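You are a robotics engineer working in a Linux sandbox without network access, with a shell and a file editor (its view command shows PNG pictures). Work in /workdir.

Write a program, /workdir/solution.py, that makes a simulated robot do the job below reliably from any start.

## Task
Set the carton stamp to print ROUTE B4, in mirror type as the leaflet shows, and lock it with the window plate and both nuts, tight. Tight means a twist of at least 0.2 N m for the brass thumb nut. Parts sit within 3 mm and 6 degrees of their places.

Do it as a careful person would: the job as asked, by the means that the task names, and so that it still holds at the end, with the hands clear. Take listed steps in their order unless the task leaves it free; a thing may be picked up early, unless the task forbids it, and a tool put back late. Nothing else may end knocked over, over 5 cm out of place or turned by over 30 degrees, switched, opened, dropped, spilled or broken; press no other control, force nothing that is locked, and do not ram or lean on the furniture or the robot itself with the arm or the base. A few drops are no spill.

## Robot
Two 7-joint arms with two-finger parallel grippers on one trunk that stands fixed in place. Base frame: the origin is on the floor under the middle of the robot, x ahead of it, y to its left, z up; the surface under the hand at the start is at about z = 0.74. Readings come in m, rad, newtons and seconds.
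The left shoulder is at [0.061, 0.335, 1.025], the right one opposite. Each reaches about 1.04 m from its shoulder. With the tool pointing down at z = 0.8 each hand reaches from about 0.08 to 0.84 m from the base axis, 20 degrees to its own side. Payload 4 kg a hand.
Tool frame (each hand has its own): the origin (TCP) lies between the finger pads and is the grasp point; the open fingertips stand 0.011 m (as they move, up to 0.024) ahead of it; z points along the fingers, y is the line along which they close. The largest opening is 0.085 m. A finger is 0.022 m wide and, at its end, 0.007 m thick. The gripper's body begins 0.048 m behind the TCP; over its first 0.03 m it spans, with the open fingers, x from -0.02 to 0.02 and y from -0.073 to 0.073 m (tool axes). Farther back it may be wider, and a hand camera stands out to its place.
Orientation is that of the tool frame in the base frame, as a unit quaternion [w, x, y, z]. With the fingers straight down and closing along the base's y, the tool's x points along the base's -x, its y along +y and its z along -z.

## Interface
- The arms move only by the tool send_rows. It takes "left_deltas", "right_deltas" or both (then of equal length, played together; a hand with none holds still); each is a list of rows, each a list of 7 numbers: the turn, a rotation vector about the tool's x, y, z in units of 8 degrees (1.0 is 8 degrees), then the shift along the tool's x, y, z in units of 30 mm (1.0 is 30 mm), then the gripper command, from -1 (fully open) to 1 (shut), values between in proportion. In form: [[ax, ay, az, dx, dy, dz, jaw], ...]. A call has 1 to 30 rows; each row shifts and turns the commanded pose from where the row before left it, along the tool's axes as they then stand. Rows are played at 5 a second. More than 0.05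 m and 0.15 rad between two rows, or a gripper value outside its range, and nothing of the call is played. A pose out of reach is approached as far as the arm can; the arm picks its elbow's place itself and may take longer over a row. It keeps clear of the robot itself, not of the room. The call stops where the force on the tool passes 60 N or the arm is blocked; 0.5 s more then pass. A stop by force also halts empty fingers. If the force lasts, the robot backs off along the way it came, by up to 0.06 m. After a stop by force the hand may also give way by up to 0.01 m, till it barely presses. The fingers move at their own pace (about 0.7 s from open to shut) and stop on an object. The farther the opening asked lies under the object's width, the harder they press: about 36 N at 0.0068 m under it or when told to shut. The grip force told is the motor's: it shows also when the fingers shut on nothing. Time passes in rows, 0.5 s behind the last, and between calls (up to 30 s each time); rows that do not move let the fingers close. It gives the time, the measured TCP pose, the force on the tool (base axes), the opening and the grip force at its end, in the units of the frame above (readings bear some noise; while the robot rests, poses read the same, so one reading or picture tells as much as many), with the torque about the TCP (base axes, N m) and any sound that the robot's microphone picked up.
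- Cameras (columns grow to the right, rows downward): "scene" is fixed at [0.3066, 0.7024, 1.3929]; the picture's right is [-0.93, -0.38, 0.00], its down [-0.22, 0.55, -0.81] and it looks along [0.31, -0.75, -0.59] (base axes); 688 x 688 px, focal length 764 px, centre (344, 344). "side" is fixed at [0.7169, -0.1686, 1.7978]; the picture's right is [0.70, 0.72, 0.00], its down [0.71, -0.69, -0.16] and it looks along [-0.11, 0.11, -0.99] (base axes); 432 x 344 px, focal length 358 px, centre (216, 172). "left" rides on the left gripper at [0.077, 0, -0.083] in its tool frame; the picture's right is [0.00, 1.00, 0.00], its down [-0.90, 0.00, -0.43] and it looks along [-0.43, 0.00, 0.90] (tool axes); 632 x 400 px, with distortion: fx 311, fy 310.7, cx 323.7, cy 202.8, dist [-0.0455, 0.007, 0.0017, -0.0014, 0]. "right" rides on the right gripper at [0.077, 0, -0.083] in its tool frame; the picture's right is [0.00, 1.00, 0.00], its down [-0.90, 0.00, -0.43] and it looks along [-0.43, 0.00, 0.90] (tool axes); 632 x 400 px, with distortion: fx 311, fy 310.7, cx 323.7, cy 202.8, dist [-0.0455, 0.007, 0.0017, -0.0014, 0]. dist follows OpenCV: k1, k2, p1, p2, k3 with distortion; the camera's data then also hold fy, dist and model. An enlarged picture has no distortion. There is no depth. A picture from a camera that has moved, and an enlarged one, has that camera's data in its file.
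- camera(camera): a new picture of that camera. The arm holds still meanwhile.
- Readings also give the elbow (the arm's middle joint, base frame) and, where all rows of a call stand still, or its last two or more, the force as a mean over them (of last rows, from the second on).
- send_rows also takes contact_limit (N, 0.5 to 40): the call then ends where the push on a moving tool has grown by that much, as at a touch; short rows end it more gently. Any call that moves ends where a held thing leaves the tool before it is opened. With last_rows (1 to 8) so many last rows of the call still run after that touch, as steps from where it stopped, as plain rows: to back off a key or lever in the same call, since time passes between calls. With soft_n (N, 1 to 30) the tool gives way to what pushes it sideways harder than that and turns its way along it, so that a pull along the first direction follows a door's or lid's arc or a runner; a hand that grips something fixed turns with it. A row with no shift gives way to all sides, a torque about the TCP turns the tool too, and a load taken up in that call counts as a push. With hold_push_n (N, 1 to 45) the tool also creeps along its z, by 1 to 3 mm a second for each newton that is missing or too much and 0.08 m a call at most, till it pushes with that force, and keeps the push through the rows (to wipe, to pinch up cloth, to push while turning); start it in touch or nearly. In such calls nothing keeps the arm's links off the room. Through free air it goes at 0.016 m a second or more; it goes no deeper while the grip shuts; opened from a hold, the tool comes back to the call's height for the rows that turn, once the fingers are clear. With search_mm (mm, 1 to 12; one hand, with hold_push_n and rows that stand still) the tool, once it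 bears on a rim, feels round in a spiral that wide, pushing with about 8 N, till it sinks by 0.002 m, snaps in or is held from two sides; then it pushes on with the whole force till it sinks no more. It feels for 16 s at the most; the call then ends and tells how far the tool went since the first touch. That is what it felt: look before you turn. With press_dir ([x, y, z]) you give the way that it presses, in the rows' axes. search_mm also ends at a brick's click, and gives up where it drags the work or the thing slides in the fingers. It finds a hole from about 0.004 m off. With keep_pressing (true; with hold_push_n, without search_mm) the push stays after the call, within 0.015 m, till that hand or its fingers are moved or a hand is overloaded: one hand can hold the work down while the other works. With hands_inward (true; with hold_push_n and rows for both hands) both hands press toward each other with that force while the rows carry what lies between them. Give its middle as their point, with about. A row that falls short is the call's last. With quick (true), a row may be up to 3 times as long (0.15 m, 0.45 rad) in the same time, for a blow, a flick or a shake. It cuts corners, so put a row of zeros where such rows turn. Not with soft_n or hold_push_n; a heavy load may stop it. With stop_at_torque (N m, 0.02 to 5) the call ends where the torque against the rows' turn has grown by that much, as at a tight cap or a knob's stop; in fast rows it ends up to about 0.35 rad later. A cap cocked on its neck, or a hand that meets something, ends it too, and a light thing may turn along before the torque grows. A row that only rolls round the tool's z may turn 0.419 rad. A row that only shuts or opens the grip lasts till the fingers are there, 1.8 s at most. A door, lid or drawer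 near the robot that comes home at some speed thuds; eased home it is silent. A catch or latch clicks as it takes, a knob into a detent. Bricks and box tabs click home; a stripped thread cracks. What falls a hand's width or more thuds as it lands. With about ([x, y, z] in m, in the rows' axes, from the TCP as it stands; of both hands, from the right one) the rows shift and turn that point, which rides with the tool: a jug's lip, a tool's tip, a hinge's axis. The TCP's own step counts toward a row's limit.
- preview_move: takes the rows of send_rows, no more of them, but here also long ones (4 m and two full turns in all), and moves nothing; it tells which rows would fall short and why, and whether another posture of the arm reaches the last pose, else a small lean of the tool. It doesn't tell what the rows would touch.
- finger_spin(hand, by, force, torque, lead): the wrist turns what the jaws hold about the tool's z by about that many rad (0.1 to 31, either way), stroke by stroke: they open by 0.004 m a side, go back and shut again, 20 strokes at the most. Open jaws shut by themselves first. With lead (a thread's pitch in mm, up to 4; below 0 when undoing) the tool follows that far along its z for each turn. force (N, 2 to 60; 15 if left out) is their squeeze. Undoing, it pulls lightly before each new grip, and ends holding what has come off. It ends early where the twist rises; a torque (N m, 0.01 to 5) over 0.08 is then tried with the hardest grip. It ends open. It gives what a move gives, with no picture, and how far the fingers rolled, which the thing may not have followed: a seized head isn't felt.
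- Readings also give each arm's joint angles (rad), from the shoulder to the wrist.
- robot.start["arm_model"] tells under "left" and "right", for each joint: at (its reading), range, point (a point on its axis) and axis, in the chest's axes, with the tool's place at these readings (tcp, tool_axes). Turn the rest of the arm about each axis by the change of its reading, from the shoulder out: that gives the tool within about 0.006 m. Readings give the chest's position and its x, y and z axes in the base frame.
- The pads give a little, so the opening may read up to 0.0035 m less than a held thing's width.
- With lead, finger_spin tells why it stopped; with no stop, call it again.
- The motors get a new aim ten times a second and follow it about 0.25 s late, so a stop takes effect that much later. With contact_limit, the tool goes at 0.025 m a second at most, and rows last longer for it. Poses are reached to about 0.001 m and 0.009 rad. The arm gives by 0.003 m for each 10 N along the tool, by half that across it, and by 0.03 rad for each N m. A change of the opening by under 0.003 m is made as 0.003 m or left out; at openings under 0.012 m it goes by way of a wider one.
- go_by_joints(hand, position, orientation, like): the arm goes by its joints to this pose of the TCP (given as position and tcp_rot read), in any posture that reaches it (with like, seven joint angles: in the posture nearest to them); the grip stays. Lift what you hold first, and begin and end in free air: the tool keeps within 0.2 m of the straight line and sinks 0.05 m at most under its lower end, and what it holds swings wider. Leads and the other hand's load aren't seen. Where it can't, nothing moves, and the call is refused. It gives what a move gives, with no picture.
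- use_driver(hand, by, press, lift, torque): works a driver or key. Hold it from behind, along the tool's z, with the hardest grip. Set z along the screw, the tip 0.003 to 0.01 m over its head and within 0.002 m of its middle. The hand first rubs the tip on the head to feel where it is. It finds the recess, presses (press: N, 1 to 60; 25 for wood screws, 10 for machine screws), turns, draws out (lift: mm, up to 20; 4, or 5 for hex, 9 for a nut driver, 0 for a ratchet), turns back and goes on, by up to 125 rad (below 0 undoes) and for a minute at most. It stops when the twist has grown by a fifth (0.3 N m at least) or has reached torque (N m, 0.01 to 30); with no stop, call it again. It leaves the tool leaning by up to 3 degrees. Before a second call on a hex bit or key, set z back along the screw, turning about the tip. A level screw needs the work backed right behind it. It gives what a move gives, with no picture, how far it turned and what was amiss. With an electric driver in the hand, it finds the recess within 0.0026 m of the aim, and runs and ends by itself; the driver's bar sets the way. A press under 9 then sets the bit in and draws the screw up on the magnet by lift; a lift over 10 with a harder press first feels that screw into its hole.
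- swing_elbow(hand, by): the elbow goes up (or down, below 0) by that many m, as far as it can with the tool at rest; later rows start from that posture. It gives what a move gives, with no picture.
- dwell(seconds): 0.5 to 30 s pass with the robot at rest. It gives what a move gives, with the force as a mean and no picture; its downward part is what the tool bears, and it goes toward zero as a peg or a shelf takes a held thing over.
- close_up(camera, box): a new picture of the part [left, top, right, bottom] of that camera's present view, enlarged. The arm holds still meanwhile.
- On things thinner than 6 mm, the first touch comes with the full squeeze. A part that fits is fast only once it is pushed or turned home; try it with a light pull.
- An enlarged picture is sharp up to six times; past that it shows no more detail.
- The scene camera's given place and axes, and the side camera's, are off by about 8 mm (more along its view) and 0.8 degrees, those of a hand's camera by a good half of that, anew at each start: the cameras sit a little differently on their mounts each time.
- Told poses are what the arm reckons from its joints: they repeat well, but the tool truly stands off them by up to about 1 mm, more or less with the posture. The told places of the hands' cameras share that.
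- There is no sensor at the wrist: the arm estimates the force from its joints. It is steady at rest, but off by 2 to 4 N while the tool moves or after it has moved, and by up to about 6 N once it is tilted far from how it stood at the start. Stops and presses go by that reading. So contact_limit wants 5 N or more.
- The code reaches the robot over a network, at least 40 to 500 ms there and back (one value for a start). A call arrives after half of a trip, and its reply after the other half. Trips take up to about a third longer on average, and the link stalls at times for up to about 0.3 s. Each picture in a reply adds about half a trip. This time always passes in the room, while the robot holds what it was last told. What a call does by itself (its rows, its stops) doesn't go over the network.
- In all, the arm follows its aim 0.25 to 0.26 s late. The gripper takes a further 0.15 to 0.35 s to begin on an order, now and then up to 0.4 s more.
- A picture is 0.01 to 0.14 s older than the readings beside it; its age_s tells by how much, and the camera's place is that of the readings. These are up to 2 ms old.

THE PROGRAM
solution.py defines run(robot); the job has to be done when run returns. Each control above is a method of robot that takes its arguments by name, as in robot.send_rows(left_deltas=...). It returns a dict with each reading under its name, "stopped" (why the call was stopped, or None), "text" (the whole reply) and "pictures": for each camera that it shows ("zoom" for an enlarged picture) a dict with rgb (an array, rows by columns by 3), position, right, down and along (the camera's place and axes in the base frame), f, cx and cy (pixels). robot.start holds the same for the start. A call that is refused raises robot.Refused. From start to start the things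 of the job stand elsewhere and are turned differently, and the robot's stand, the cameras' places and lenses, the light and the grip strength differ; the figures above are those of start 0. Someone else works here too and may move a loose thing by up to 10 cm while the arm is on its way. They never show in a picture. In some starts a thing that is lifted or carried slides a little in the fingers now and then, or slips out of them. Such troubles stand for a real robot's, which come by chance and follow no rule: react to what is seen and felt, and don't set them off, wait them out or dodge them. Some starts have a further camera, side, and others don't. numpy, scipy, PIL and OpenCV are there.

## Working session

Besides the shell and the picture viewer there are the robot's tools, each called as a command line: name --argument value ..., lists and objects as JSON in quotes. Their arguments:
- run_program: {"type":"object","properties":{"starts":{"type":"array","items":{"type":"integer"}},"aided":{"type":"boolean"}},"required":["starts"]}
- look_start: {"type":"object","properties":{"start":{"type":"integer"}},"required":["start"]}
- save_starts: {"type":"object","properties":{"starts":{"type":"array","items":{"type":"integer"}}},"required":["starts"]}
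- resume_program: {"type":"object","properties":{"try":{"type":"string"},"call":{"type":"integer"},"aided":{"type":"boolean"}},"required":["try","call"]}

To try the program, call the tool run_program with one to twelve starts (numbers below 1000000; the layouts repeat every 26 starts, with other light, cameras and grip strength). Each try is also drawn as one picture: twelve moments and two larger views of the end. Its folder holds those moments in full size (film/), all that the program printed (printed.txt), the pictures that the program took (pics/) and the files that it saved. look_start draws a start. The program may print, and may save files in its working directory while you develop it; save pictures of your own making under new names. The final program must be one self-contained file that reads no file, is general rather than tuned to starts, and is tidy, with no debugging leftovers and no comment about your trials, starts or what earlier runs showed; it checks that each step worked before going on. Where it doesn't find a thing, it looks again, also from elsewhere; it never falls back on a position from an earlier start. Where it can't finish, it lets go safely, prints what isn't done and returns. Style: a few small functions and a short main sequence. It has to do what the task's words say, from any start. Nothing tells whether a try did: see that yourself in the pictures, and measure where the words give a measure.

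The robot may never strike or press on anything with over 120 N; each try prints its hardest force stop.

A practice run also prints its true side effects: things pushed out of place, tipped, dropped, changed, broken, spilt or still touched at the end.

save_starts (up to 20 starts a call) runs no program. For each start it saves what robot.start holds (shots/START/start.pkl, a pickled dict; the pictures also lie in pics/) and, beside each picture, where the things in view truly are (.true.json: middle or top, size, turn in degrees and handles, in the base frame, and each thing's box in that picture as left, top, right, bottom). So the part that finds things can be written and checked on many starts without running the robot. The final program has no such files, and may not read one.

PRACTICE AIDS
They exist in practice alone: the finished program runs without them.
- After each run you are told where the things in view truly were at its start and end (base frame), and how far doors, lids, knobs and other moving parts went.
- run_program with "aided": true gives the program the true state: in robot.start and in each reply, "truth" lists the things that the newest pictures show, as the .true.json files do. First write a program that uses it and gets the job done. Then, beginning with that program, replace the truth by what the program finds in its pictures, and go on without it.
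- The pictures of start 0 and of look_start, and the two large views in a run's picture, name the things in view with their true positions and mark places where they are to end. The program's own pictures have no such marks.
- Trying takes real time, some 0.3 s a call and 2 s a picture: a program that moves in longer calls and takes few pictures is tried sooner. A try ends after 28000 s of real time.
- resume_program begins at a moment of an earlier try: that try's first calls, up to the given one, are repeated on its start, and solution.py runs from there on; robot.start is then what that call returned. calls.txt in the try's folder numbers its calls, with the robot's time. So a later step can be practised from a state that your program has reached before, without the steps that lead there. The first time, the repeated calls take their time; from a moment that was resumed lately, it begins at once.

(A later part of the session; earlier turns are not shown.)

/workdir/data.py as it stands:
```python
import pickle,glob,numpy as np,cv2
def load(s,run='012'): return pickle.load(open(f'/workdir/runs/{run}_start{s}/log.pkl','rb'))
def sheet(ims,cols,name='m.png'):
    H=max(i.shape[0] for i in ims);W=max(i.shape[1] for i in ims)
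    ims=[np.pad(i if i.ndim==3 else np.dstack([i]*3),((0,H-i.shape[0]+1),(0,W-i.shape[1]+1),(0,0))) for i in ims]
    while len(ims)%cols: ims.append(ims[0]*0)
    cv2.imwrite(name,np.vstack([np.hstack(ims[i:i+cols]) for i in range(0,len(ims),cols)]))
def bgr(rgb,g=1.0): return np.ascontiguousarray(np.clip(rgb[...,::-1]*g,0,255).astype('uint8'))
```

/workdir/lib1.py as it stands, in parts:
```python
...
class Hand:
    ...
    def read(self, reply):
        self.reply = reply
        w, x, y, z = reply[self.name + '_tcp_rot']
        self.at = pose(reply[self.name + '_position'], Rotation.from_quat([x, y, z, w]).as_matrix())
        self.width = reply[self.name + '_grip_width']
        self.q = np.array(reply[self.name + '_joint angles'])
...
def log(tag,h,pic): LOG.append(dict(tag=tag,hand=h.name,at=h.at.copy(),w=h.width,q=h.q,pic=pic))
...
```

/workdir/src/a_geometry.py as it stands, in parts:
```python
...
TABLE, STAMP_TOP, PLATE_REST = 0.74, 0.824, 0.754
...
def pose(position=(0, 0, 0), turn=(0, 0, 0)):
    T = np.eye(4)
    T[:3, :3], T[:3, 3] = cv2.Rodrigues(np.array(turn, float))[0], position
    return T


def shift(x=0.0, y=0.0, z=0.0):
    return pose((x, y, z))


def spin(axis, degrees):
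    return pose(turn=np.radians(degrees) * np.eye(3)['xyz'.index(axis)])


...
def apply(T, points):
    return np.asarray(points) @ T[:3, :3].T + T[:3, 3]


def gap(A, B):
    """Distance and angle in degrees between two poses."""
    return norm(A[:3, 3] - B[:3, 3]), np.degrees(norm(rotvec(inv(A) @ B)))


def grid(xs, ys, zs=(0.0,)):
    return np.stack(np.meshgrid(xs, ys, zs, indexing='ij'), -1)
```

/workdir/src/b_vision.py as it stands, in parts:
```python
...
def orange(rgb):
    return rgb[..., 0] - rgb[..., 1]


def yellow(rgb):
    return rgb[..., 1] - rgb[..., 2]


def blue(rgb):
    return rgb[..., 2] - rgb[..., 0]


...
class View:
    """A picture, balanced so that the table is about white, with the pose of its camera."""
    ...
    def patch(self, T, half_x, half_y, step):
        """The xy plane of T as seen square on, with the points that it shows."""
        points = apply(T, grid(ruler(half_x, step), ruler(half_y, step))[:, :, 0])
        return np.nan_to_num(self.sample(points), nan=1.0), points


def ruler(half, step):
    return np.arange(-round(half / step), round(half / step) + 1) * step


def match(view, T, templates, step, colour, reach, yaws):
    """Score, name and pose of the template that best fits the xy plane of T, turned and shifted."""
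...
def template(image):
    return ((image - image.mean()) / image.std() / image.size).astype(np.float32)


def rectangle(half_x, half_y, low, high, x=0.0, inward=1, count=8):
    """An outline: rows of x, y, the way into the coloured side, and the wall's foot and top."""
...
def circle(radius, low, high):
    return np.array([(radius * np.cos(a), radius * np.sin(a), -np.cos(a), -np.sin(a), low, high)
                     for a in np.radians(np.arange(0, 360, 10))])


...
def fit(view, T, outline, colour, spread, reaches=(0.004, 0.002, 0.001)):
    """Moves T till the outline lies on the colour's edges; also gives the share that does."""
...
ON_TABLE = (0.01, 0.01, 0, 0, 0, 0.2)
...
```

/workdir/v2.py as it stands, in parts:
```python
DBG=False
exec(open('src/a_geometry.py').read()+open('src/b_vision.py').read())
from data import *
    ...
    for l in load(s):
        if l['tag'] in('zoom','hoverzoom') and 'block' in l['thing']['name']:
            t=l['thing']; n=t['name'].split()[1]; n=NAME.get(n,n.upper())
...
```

View /workdir/m.png

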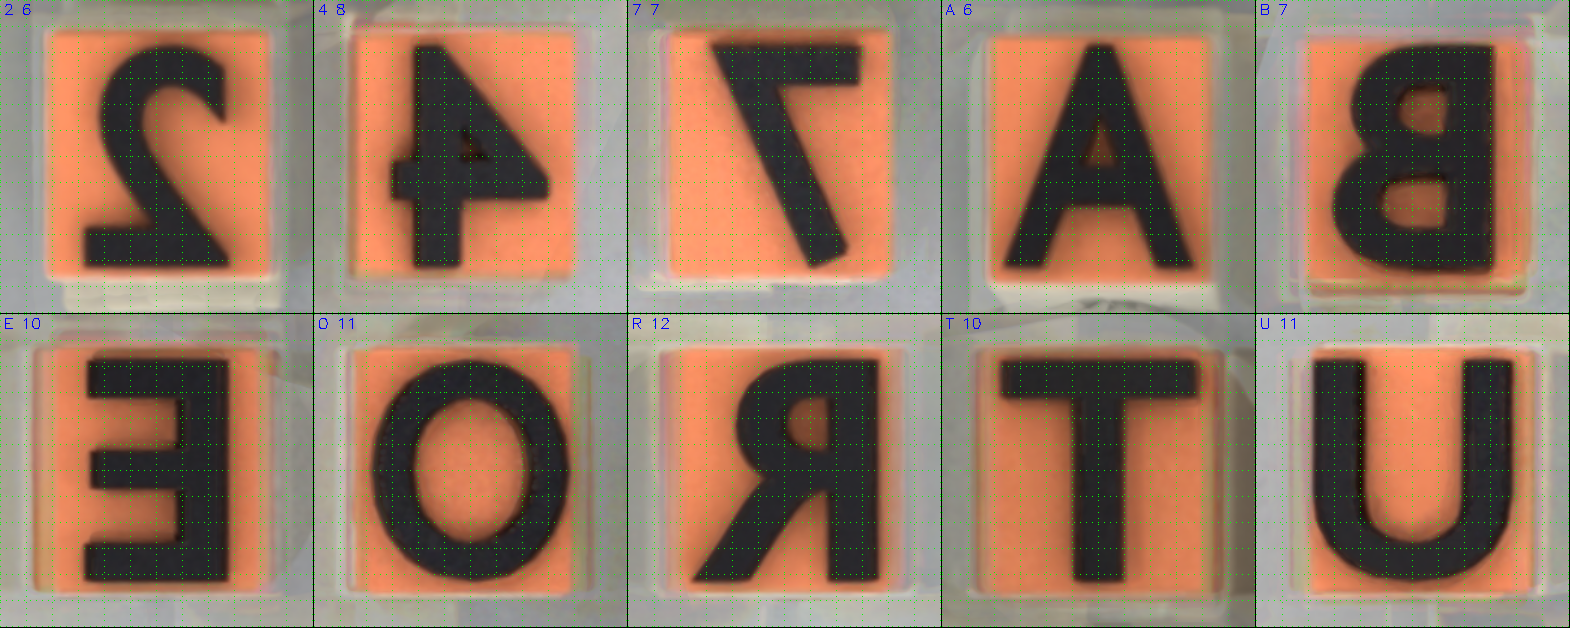

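```bash
cd /workdir && cat > src/c_find.py <<'EOF'
GLYPHS = {  # The strokes of the mirrored type, in mm.
    'R': [(5.3, -7), (5.3, 7), (0.5, 7), (-1.8, 5), (-1.8, 2), (1, 0), (5.3, 0), (1, -1), (-4.5, -7.3)],
    'O': [(5.9 * np.cos(a), 7 * np.sin(a)) for a in np.linspace(0, 2 * np.pi, 17)],
    'U': [(-5.7, 7), (-5.7, -3), (-3.5, -6.3), (0, -7), (3.5, -6.3), (5.7, -3), (5.7, 7)],
    'T': [(-6, 7), (6, 7), (0, 7), (0, -7)],
    'E': [(-3.5, 7), (3.6, 7), (3.6, 0), (-3.4, 0), (3.6, 0), (3.6, -7), (-3.8, -7)],
    'B': [(4.4, 0.3), (0, 0.3), (-2.5, 1.8), (-3, 4.5), (-1, 7), (4.4, 7), (4.4, -7), (-1, -7),
          (-3.8, -6), (-4.6, -3), (-2, 0)],
    '4': [(-2.6, -7), (-2.6, 7), (4.7, -1.8), (-4.5, -1.8)],
    '7': [(3, 7), (-3.5, 7), (2, -7)],
    '2': [(3.8, 5), (1, 7), (-1.8, 6), (-2.7, 2.8), (-1, -1), (3, -7), (-4.2, -7)],
    'A': [(-5.5, -7.3), (0, 6.8), (5.5, -7.3), (3, -2.3), (-3, -2.3)],
}
PAD = rectangle(0.0085, 0.0097, 0.032, 0.0336)
NUT = circle(0.0128, 0, 0.013)
PLATE = np.vstack([rectangle(0.128, 0.023, 0, 0.006, count=12),
                   rectangle(0.073, 0.01125, 0, 0.006, inward=-1, count=12)])


def type_face(strokes):
    image = np.zeros((245, 245), np.uint8)
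    image[122 - 85:122 + 86, 122 - 97:122 + 98] = 255
    cv2.polylines(image, [np.int32(np.array(strokes)[:, ::-1] * 10 + 122)], False, 0, 36)
    return template(cv2.resize(cv2.blur(image, (9, 9)), (49, 49), interpolation=cv2.INTER_AREA))


FACES = {name: type_face(strokes) for name, strokes in GLYPHS.items()}


def spots(view, kind):
    """Places where the colour of a block's pad or of a nut shows."""
    height, hues = (0.034, (0.53, 0.95)) if kind == 'block' else (0.01, (0.0, 0.4))
    rgb, points = view.patch(shift(0.65, 0, TABLE + height), 0.4, 0.62, 0.002)
    warm = -blue(rgb)
    hue = orange(rgb) / np.maximum(warm, 1e-3)
    strong = warm > (0.25 if kind == 'block' else 0.52) * rgb[..., 0] + 0.04
    mass = cv2.GaussianBlur((strong & (hue > hues[0]) & (hue < hues[1])).astype(np.float32), (0, 0), 3.5)
    around = cv2.blur((warm > 0.2 * rgb[..., 0] + 0.04).astype(np.float32), (27, 27))
    return points[(mass > 0.15) & (mass == cv2.dilate(mass, np.ones((11, 11)))) & (around < 0.6)]


def find_block(view, point):
    """Name and pose of the upright block whose top shows near this point."""
    lift = shift(z=0.0348)
    _, name, T = match(view, shift(*point[:2], TABLE) @ lift, FACES, 0.0005, orange, 0.006, range(0, 360, 8))
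    share, T = fit(view, T @ inv(lift), PAD, orange, ON_TABLE, (0.002, 0.001))
    score, name, top = match(view, T @ lift, FACES, 0.0005, orange, 0.001, (0, 90, 180, 270))
    if gap(top, T @ lift)[1] > 1:
        share, T = fit(view, top @ inv(lift), PAD, orange, ON_TABLE, (0.002, 0.001))
    return (name, T, score, share)


def find_nut(view, point):
    share, T = fit(view, shift(*point[:2], TABLE), NUT, yellow, (0.01, 0.01, 0, 0, 0, 0), (0.006, 0.003, 0.001))
    return ('nut', T, 0, share)


def find_plate(view, near, reach, yaws):
    p = abs(grid(ruler(0.14, 0.002), ruler(0.034, 0.002))[:, :, 0])
    shape = (p[..., 0] < 0.128) & (p[..., 1] < 0.023) & ((p[..., 0] > 0.073) | (p[..., 1] > 0.011))
    score, _, T = match(view, near @ shift(z=0.004), {'plate': template(shape)}, 0.002, blue, reach, yaws)
    share, T = fit(view, T @ shift(z=-0.004), PLATE, blue, ON_TABLE)
    return 'plate', T, score, share


def find_leaflet(view, stamp):
    """The leaflet's foot: a long step from shadow to white behind the stamp."""
    p = grid(ruler(0.21, 0.002), ruler(0.008, 0.002))[:, :, 0]
    step = np.sign(p[..., 1]) * (abs(p[..., 0]) < 0.19)
    behind = stamp @ shift(0, 0.22, TABLE - STAMP_TOP)
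    score, _, T = match(view, behind, {'leaflet': template(step)}, 0.002, lambda rgb: rgb[..., 2], 0.15, range(-10, 11))
    return score, T


EOF
cat > v3.py <<'EOF'
DBG=False
exec(open('src/a_geometry.py').read()+open('src/b_vision.py').read()+open('src/c_find.py').read())
from data import *
import time
np.set_printoptions(suppress=True,precision=2,linewidth=170)
CAL=pickle.load(open('CAL.pkl','rb'))
NAME={'four':'4','seven':'7','two':'2'}
ims=[]
for s in (3,7,11,12,16,24):
    for l in load(s):
        if l['hand'] is None: continue
        white,M,S=CAL[s,l['hand']]; v=View(l['pic'],white,M)
        if l['tag'] in('zoom','hoverzoom'):
            t=l['thing']; n=t['name'].split()[1]; n=NAME.get(n,n.upper())
            T0=pose((*t['centre'][:2],TABLE))@spin('z',t['yaw'])
            t0=time.time()
            name,T,sc,sh=(find_block if 'block' in t['name'] else find_nut)(v,T0[:3,3]+np.random.randn(3)*0.002)
            d,a=gap(T,T0)
            if name=='nut' or name!=n or sc<0.8 or d>0.0025 or (a>2 and abs(a-180)>2): print(s,l['tag'],n,name,'%.2f %.2f %.1f %.1f'%(sc,sh,d*1000,a),end=' | ')
        if l['tag']=='survey':
            im=bgr(l['pic']['rgb'],1.2)
            px=lambda P:tuple(int(x) for x in (lambda p:p[:2]/p[2]*v.f+v.centre)(apply(inv(v.pose),P)))
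            for p in spots(v,'block'): cv2.circle(im,px(p),12,(0,0,255),1)
            for p in spots(v,'nut'): cv2.circle(im,px(p),12,(0,255,0),1)
            _,T,sc,sh=find_plate(v,S@shift(0,0.13,PLATE_REST-STAMP_TOP),0.12,range(-30,31,3))
            sl,Tl=find_leaflet(v,S)
            cv2.line(im,px(apply(Tl,(-.19,0,0))),px(apply(Tl,(.19,0,0))),(0,255,255),1)
            cv2.putText(im,'%d plate %.2f %.2f %s leaf %.2f'%(s,sc,sh,(inv(S)@T)[:2,3]*1000,sl),(5,380),0,0.6,(255,255,0),1)
            ims.append(cv2.resize(im,None,fx=0.8,fy=0.8,interpolation=cv2.INTER_AREA))
sheet(ims,3)
EOF
time python v3.py
```

```text
3 zoom THUMB nut 0.00 0.64 2.3 64.0 | 3 hoverzoom THUMB nut 0.00 0.64 2.7 64.0 | 3 zoom T T 0.94 1.00 2.6 0.5 | 3 zoom B B 0.88 1.00 3.0 0.1 | 3 zoom THUMB nut 0.00 0.39 1.7 155.0 | 7 zoom T T 0.96 1.00 2.6 0.5 | 7 zoom THUMB nut 0.00 0.47 3.2 97.0 | 7 zoom THUMB nut 0.00 0.61 2.1 36.0 | 11 zoom U B 0.35 0.34 1.3 179.6 | 11 zoom THUMB nut 0.00 0.36 6.5 5.0 | 11 zoom THUMB nut 0.00 0.61 0.9 66.0 | 12 zoom U U 0.22 0.00 11.1 120.0 | 12 zoom THUMB nut 0.00 0.56 2.7 116.0 | 12 zoom U T 0.11 0.00 4.6 144.0 | 12 zoom THUMB nut 0.00 0.47 4.8 18.0 | 16 zoom B 7 0.13 0.00 8.2 169.0 | 16 zoom THUMB nut 0.00 0.58 1.4 127.0 | 16 zoom THUMB nut 0.00 0.50 1.8 171.0 | 16 zoom O B 0.45 0.34 1.7 89.5 | 24 zoom E A 0.44 0.41 1.6 0.4 | 24 zoom THUMB nut 0.00 0.67 0.4 83.0 | 24 zoom THUMB nut 0.00 0.61 1.2 155.0 | 24 hoverzoom THUMB nut 0.00 0.64 0.8 83.0 | 
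real	0m22.032s
user	0m22.068s
sys	0m0.192s
```

View /workdir/m.png

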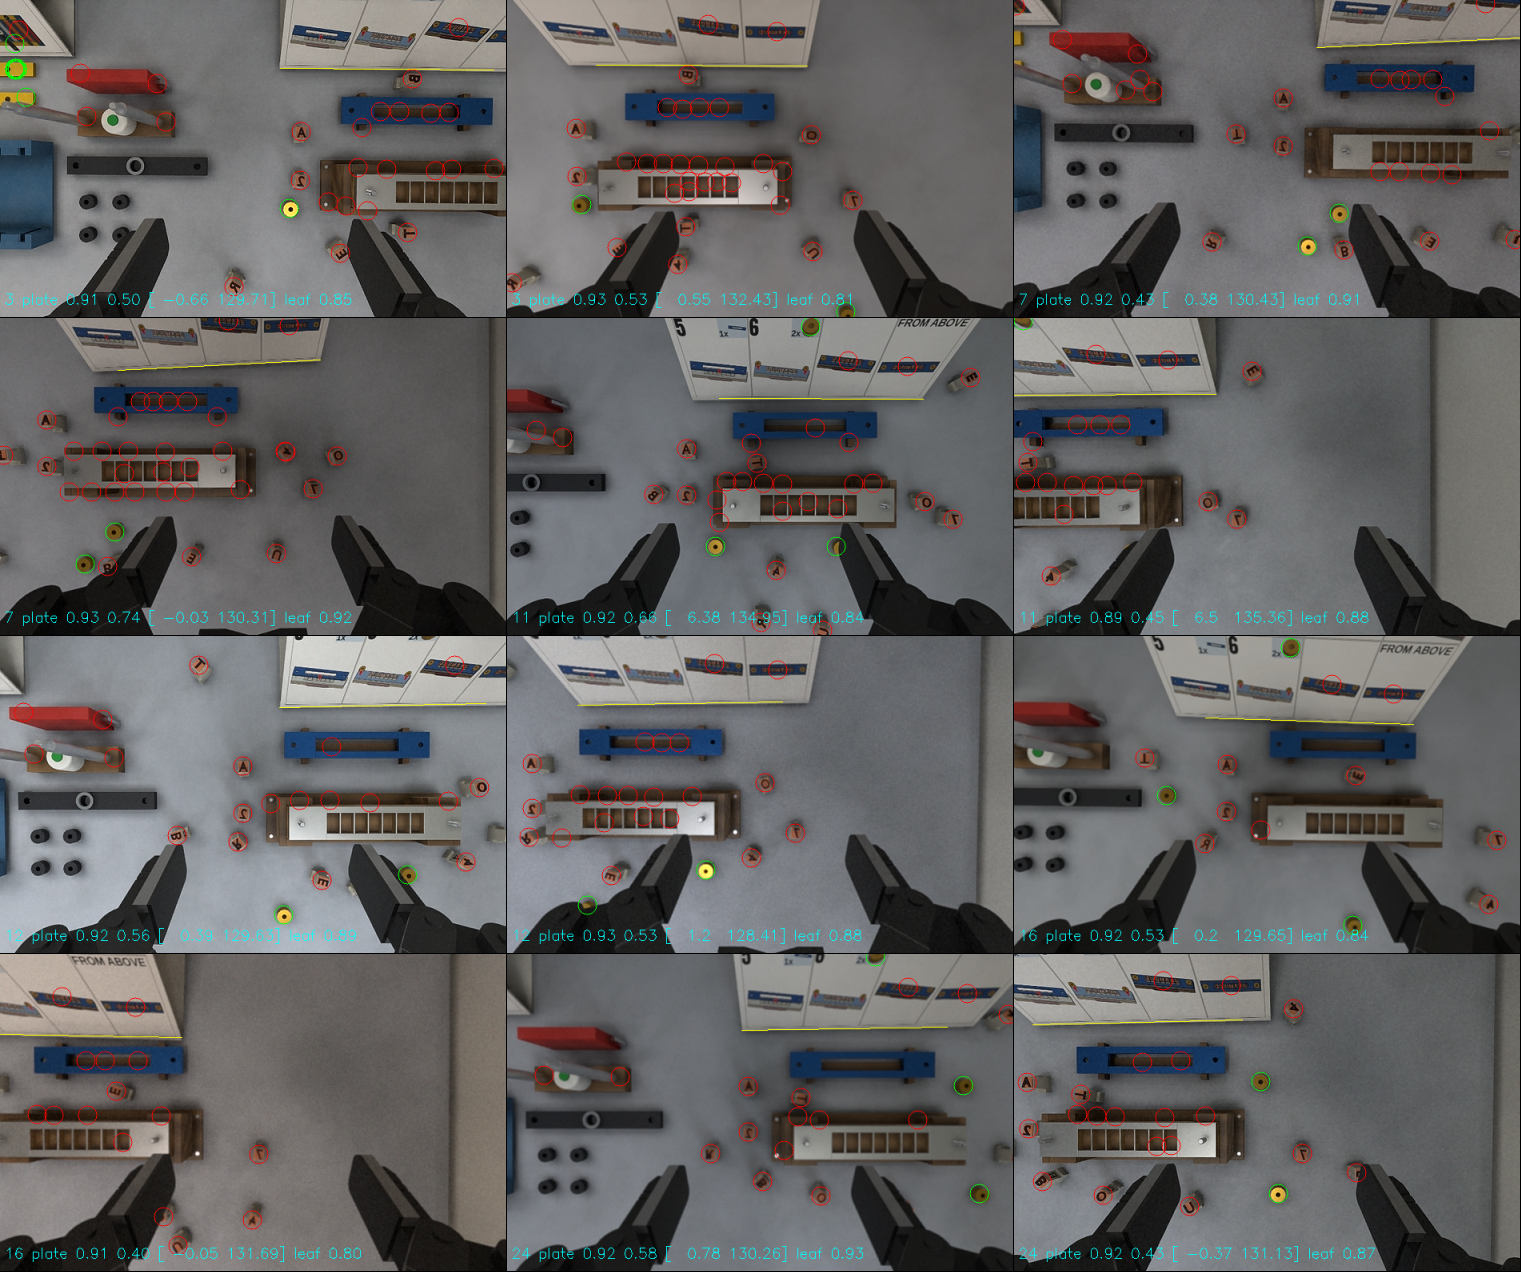

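```bash
cd /workdir && cat > v4.py <<'EOF'
DBG=False
exec(open('src/a_geometry.py').read()+open('src/b_vision.py').read()+open('src/c_find.py').read())
from data import *
np.set_printoptions(suppress=True,precision=2,linewidth=170)
CAL=pickle.load(open('CAL.pkl','rb'))
ims=[]
def brass(rgb): return np.minimum(yellow(rgb)/(rgb[...,1]+0.1),0.45)
for s in (3,7,11,12,16,24):
    for l in load(s):
        if l['tag'] in('zoom','hoverzoom') and 'nut' in l['thing']['name']:
            white,M,S=CAL[s,l['hand']]; v=View(l['pic'],white,M)
            t=l['thing']; T0=pose((*t['centre'][:2],TABLE))
            sh,T=fit(v,T0,NUT,brass,(0.01,0.01,0,0,0,0),(0.006,0.003,0.0015))
            rgb,_=v.patch(T@shift(z=0.013),0.024,0.024,0.00025)
            im=bgr(rgb,150); cv2.circle(im,(96,96),51,(255,0,0),1); cv2.circle(im,(96,96),17,(255,0,0),1)
            b=np.uint8(np.clip(brass(rgb)*500,0,255))
            cv2.putText(im,'%.2f %s'%(sh,(T-T0)[:2,3]*1000),(2,12),0,0.45,(0,255,255),1)
            ims+=[im,b]
sheet(ims,8)
EOF
python v4.py
```

```text
(no output)
```

View /workdir/m.png

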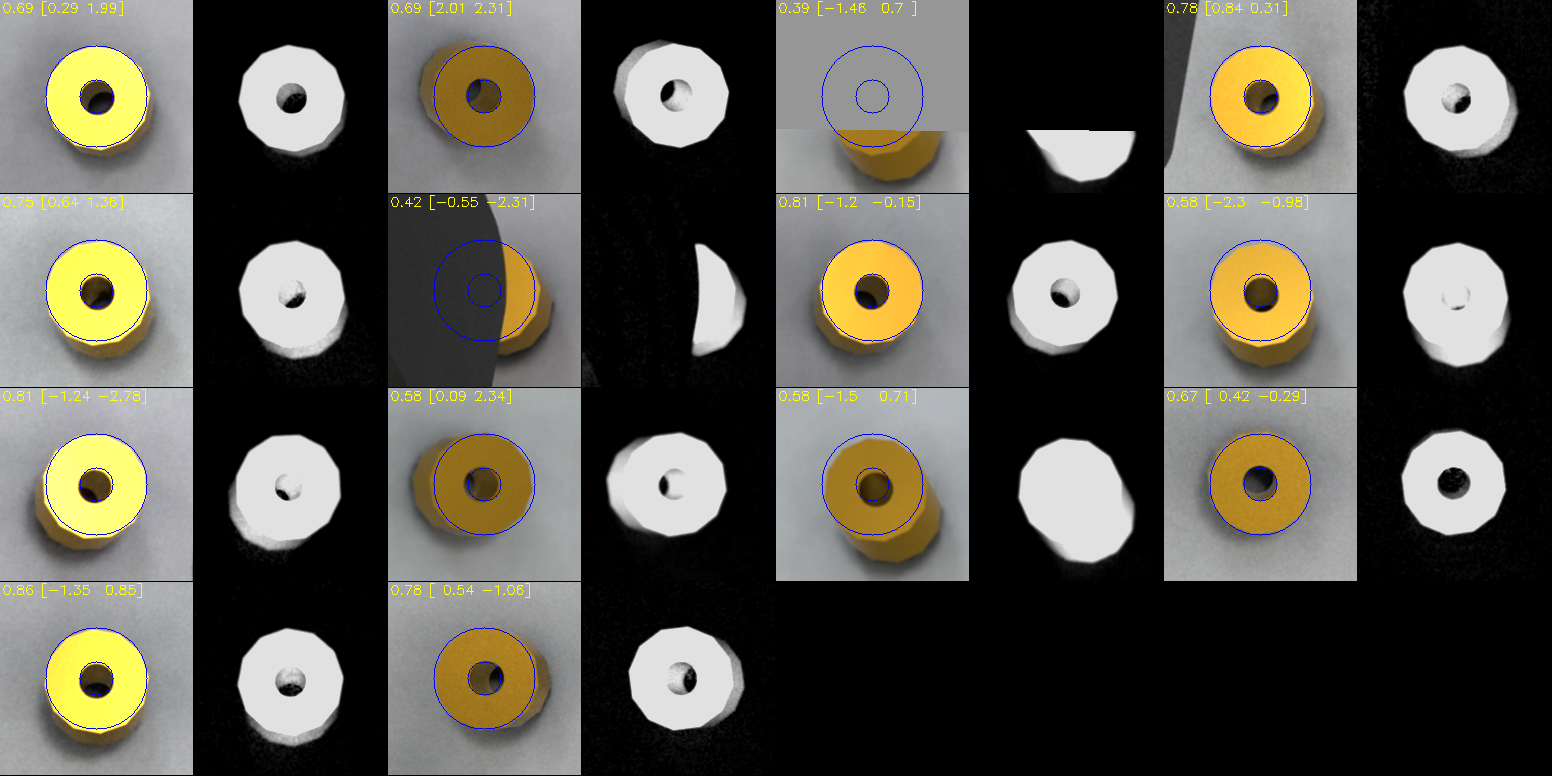

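```bash
cd /workdir && python -c "
import pickle,numpy as np
for s in (0,1,5,12,27,1000,500011):
    d=pickle.load(open(f'shots/{s}/start.pkl','rb')); print(d['chest position'],d['chest axes'][0],d['left_position'],d['right_position'],d['left_joint angles'],d['right_joint angles'])
print(d['arm_model']['left']['range'],d['arm_model']['right']['range'])
import glob
for f in sorted(glob.glob('runs/012_start*/log.pkl'))[:2]:
    for l in pickle.load(open(f,'rb')):
        if l['tag'] in('stamp','survey'): print(l['hand'],l['q'])
"
```

```text
[0.0002, -0.0001, 1.0247] [1.0, 0.0004, 0.0] [0.4424, 0.1251, 1.1077] [0.4756, -0.2624, 1.0619] [0.113, 0.337, -0.559, 1.306, 0.176, 1.546, 2.492] [-0.564, 0.485, -1.145, 1.466, 0.44, 1.47, 2.56]
[0.0001, 0.0, 1.025] [1.0, 0.0004, 0.0] [0.427, 0.1682, 1.0922] [0.4544, -0.2982, 1.0771] [-0.068, 0.272, -0.646, 1.449, 0.162, 1.477, 2.566] [-0.752, 0.459, -1.278, 1.503, 0.44, 1.503, 2.618]
[-0.0001, 0.0001, 1.0247] [1.0, 0.0, 0.0] [0.4079, 0.2122, 1.1023] [0.4353, -0.1473, 1.133] [-0.229, 0.18, -0.672, 1.52, 0.112, 1.48, 2.697] [0.079, 0.291, -0.534, 1.276, 0.147, 1.613, 2.552]
[-0.0, -0.0, 1.0248] [1.0, 0.0004, 0.0] [0.4149, 0.1975, 1.0725] [0.4326, -0.1566, 1.0864] [-0.194, 0.227, -0.691, 1.571, 0.147, 1.396, 2.632] [-0.08, 0.312, -0.721, 1.435, 0.209, 1.471, 2.505]
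[-0.0002, 0.0, 1.0249] [1.0, 0.0004, 0.0] [0.4459, 0.1103, 1.1082] [0.4213, -0.1852, 1.0885] [0.209, 0.353, -0.468, 1.267, 0.155, 1.559, 2.489] [-0.201, 0.258, -0.759, 1.497, 0.178, 1.456, 2.581]
[0.0001, -0.0001, 1.0248] [1.0, 0.0, 0.0] [0.5001, 0.2125, 1.0479] [0.4412, -0.1309, 1.0798] [-0.243, 0.469, -0.805, 1.391, 0.337, 1.421, 2.587] [0.079, 0.337, -0.576, 1.398, 0.182, 1.457, 2.491]
[-0.0002, -0.0001, 1.0248] [1.0, 0.0, 0.0] [0.5118, 0.1839, 1.0431] [0.425, -0.1768, 1.0921] [-0.024, 0.459, -0.541, 1.34, 0.234, 1.403, 2.632] [-0.302, 0.328, -0.974, 1.463, 0.272, 1.491, 2.471]
[[-3.05433, 3.05433], [-2.19911, 2.19911], [-3.05433, 3.05433], [0.03491, 2.53073], [-3.05433, 3.05433], [-2.04204, 2.04204], [-3.05433, 3.05433]] [[-3.05433, 3.05433], [-2.19911, 2.19911], [-3.05433, 3.05433], [0.03491, 2.53073], [-3.05433, 3.05433], [-2.04204, 2.04204], [-3.05433, 3.05433]]
left [ 2.922 -0.565  2.325  1.316  0.674  1.066 -0.66 ]
left [ 3.063 -1.075  2.115  0.956  0.86   1.475 -2.267]
left [ 2.883 -0.92   1.822  1.326  1.176  1.332 -1.005]
left [ 3.028 -1.243  1.724  0.956  1.218  1.639  0.745]
left [ 3.06  -1.267  1.625  0.915  1.318  1.74   0.733]
left [ 2.976 -1.283  1.52   1.056  1.349  1.754  1.871]
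right [ 0.307  0.473  0.04   1.29   0.122  0.963 -0.325]
right [ 0.651  1.192  0.255  0.316 -0.243  1.527 -2.143]
right [ 0.75   0.956  0.162  0.588  0.08   1.33  -0.682]
right [ 0.611  1.206 -0.106  0.321  0.098  1.484  0.927]
right [ 0.735  1.089 -0.002  0.319  0.22   1.534  0.89 ]
right [ 0.6    1.18  -0.209  0.314  0.192  1.573  2.128]
left [ 0.155  0.485 -0.208  1.276  0.278  0.99  -0.426]
left [ 0.476  1.019  0.108  0.686 -0.091  1.438 -1.983]
left [ 0.454  0.712 -0.15   1.091  0.323  1.065 -0.674]
left [ 0.325  1.089 -0.496  0.649  0.435  1.468  0.955]
left [ 0.539  1.108 -0.354  0.288  0.559  1.817  0.991]
left [ 0.248  1.035 -0.679  0.777  0.574  1.463  2.082]
right [ 0.164  0.483 -0.201  1.281  0.272  0.986 -0.424]
right [ 0.52   1.1    0.103  0.51  -0.094  1.534 -2.04 ]
right [ 0.532  0.763 -0.115  0.99   0.309  1.119 -0.7  ]
right [ 0.426  1.159 -0.438  0.466  0.4    1.555  0.951]
right [ 0.588  1.098 -0.316  0.309  0.517  1.738  0.942]
right [ 0.356  1.08  -0.602  0.635  0.522  1.517  2.093]
```

```bash
cd /workdir && python -c "
import pickle,numpy as np,glob
for f in sorted(glob.glob('shots/*/start.pkl')):
    d=pickle.load(open(f,'rb'))
    for h in ('left','right'):
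        q=d[h+'_joint angles']
        if q[1]<0.12 or abs(q[0])>1 or f.split('/')[1]=='3': print(f,h,d[h+'_position'],q)
"; cat runs/012_start3/calls.txt | head -8 | cut -c1-200
```

```text
shots/11/start.pkl left [0.3942, 0.2365, 1.1179] [2.3, -0.59, 1.299, 1.573, 0.574, 1.717, 2.182]
shots/19/start.pkl right [0.3772, -0.2637, 1.1221] [2.121, -0.536, 1.243, 1.618, 0.508, 1.695, 2.283]
shots/3/start.pkl left [0.4304, 0.1634, 1.0874] [-0.161, 0.319, -0.815, 1.447, 0.232, 1.475, 2.489]
shots/3/start.pkl right [0.409, -0.2102, 1.1329] [-0.384, 0.22, -0.909, 1.419, 0.173, 1.585, 2.63]
1 3.7 s send_rows
2 7.4 s send_rows
3 11.7 s send_rows
4 11.9 s close_up
5 12.2 s close_up
6 12.6 s close_up
7 12.9 s close_up
8 13.3 s close_up
```

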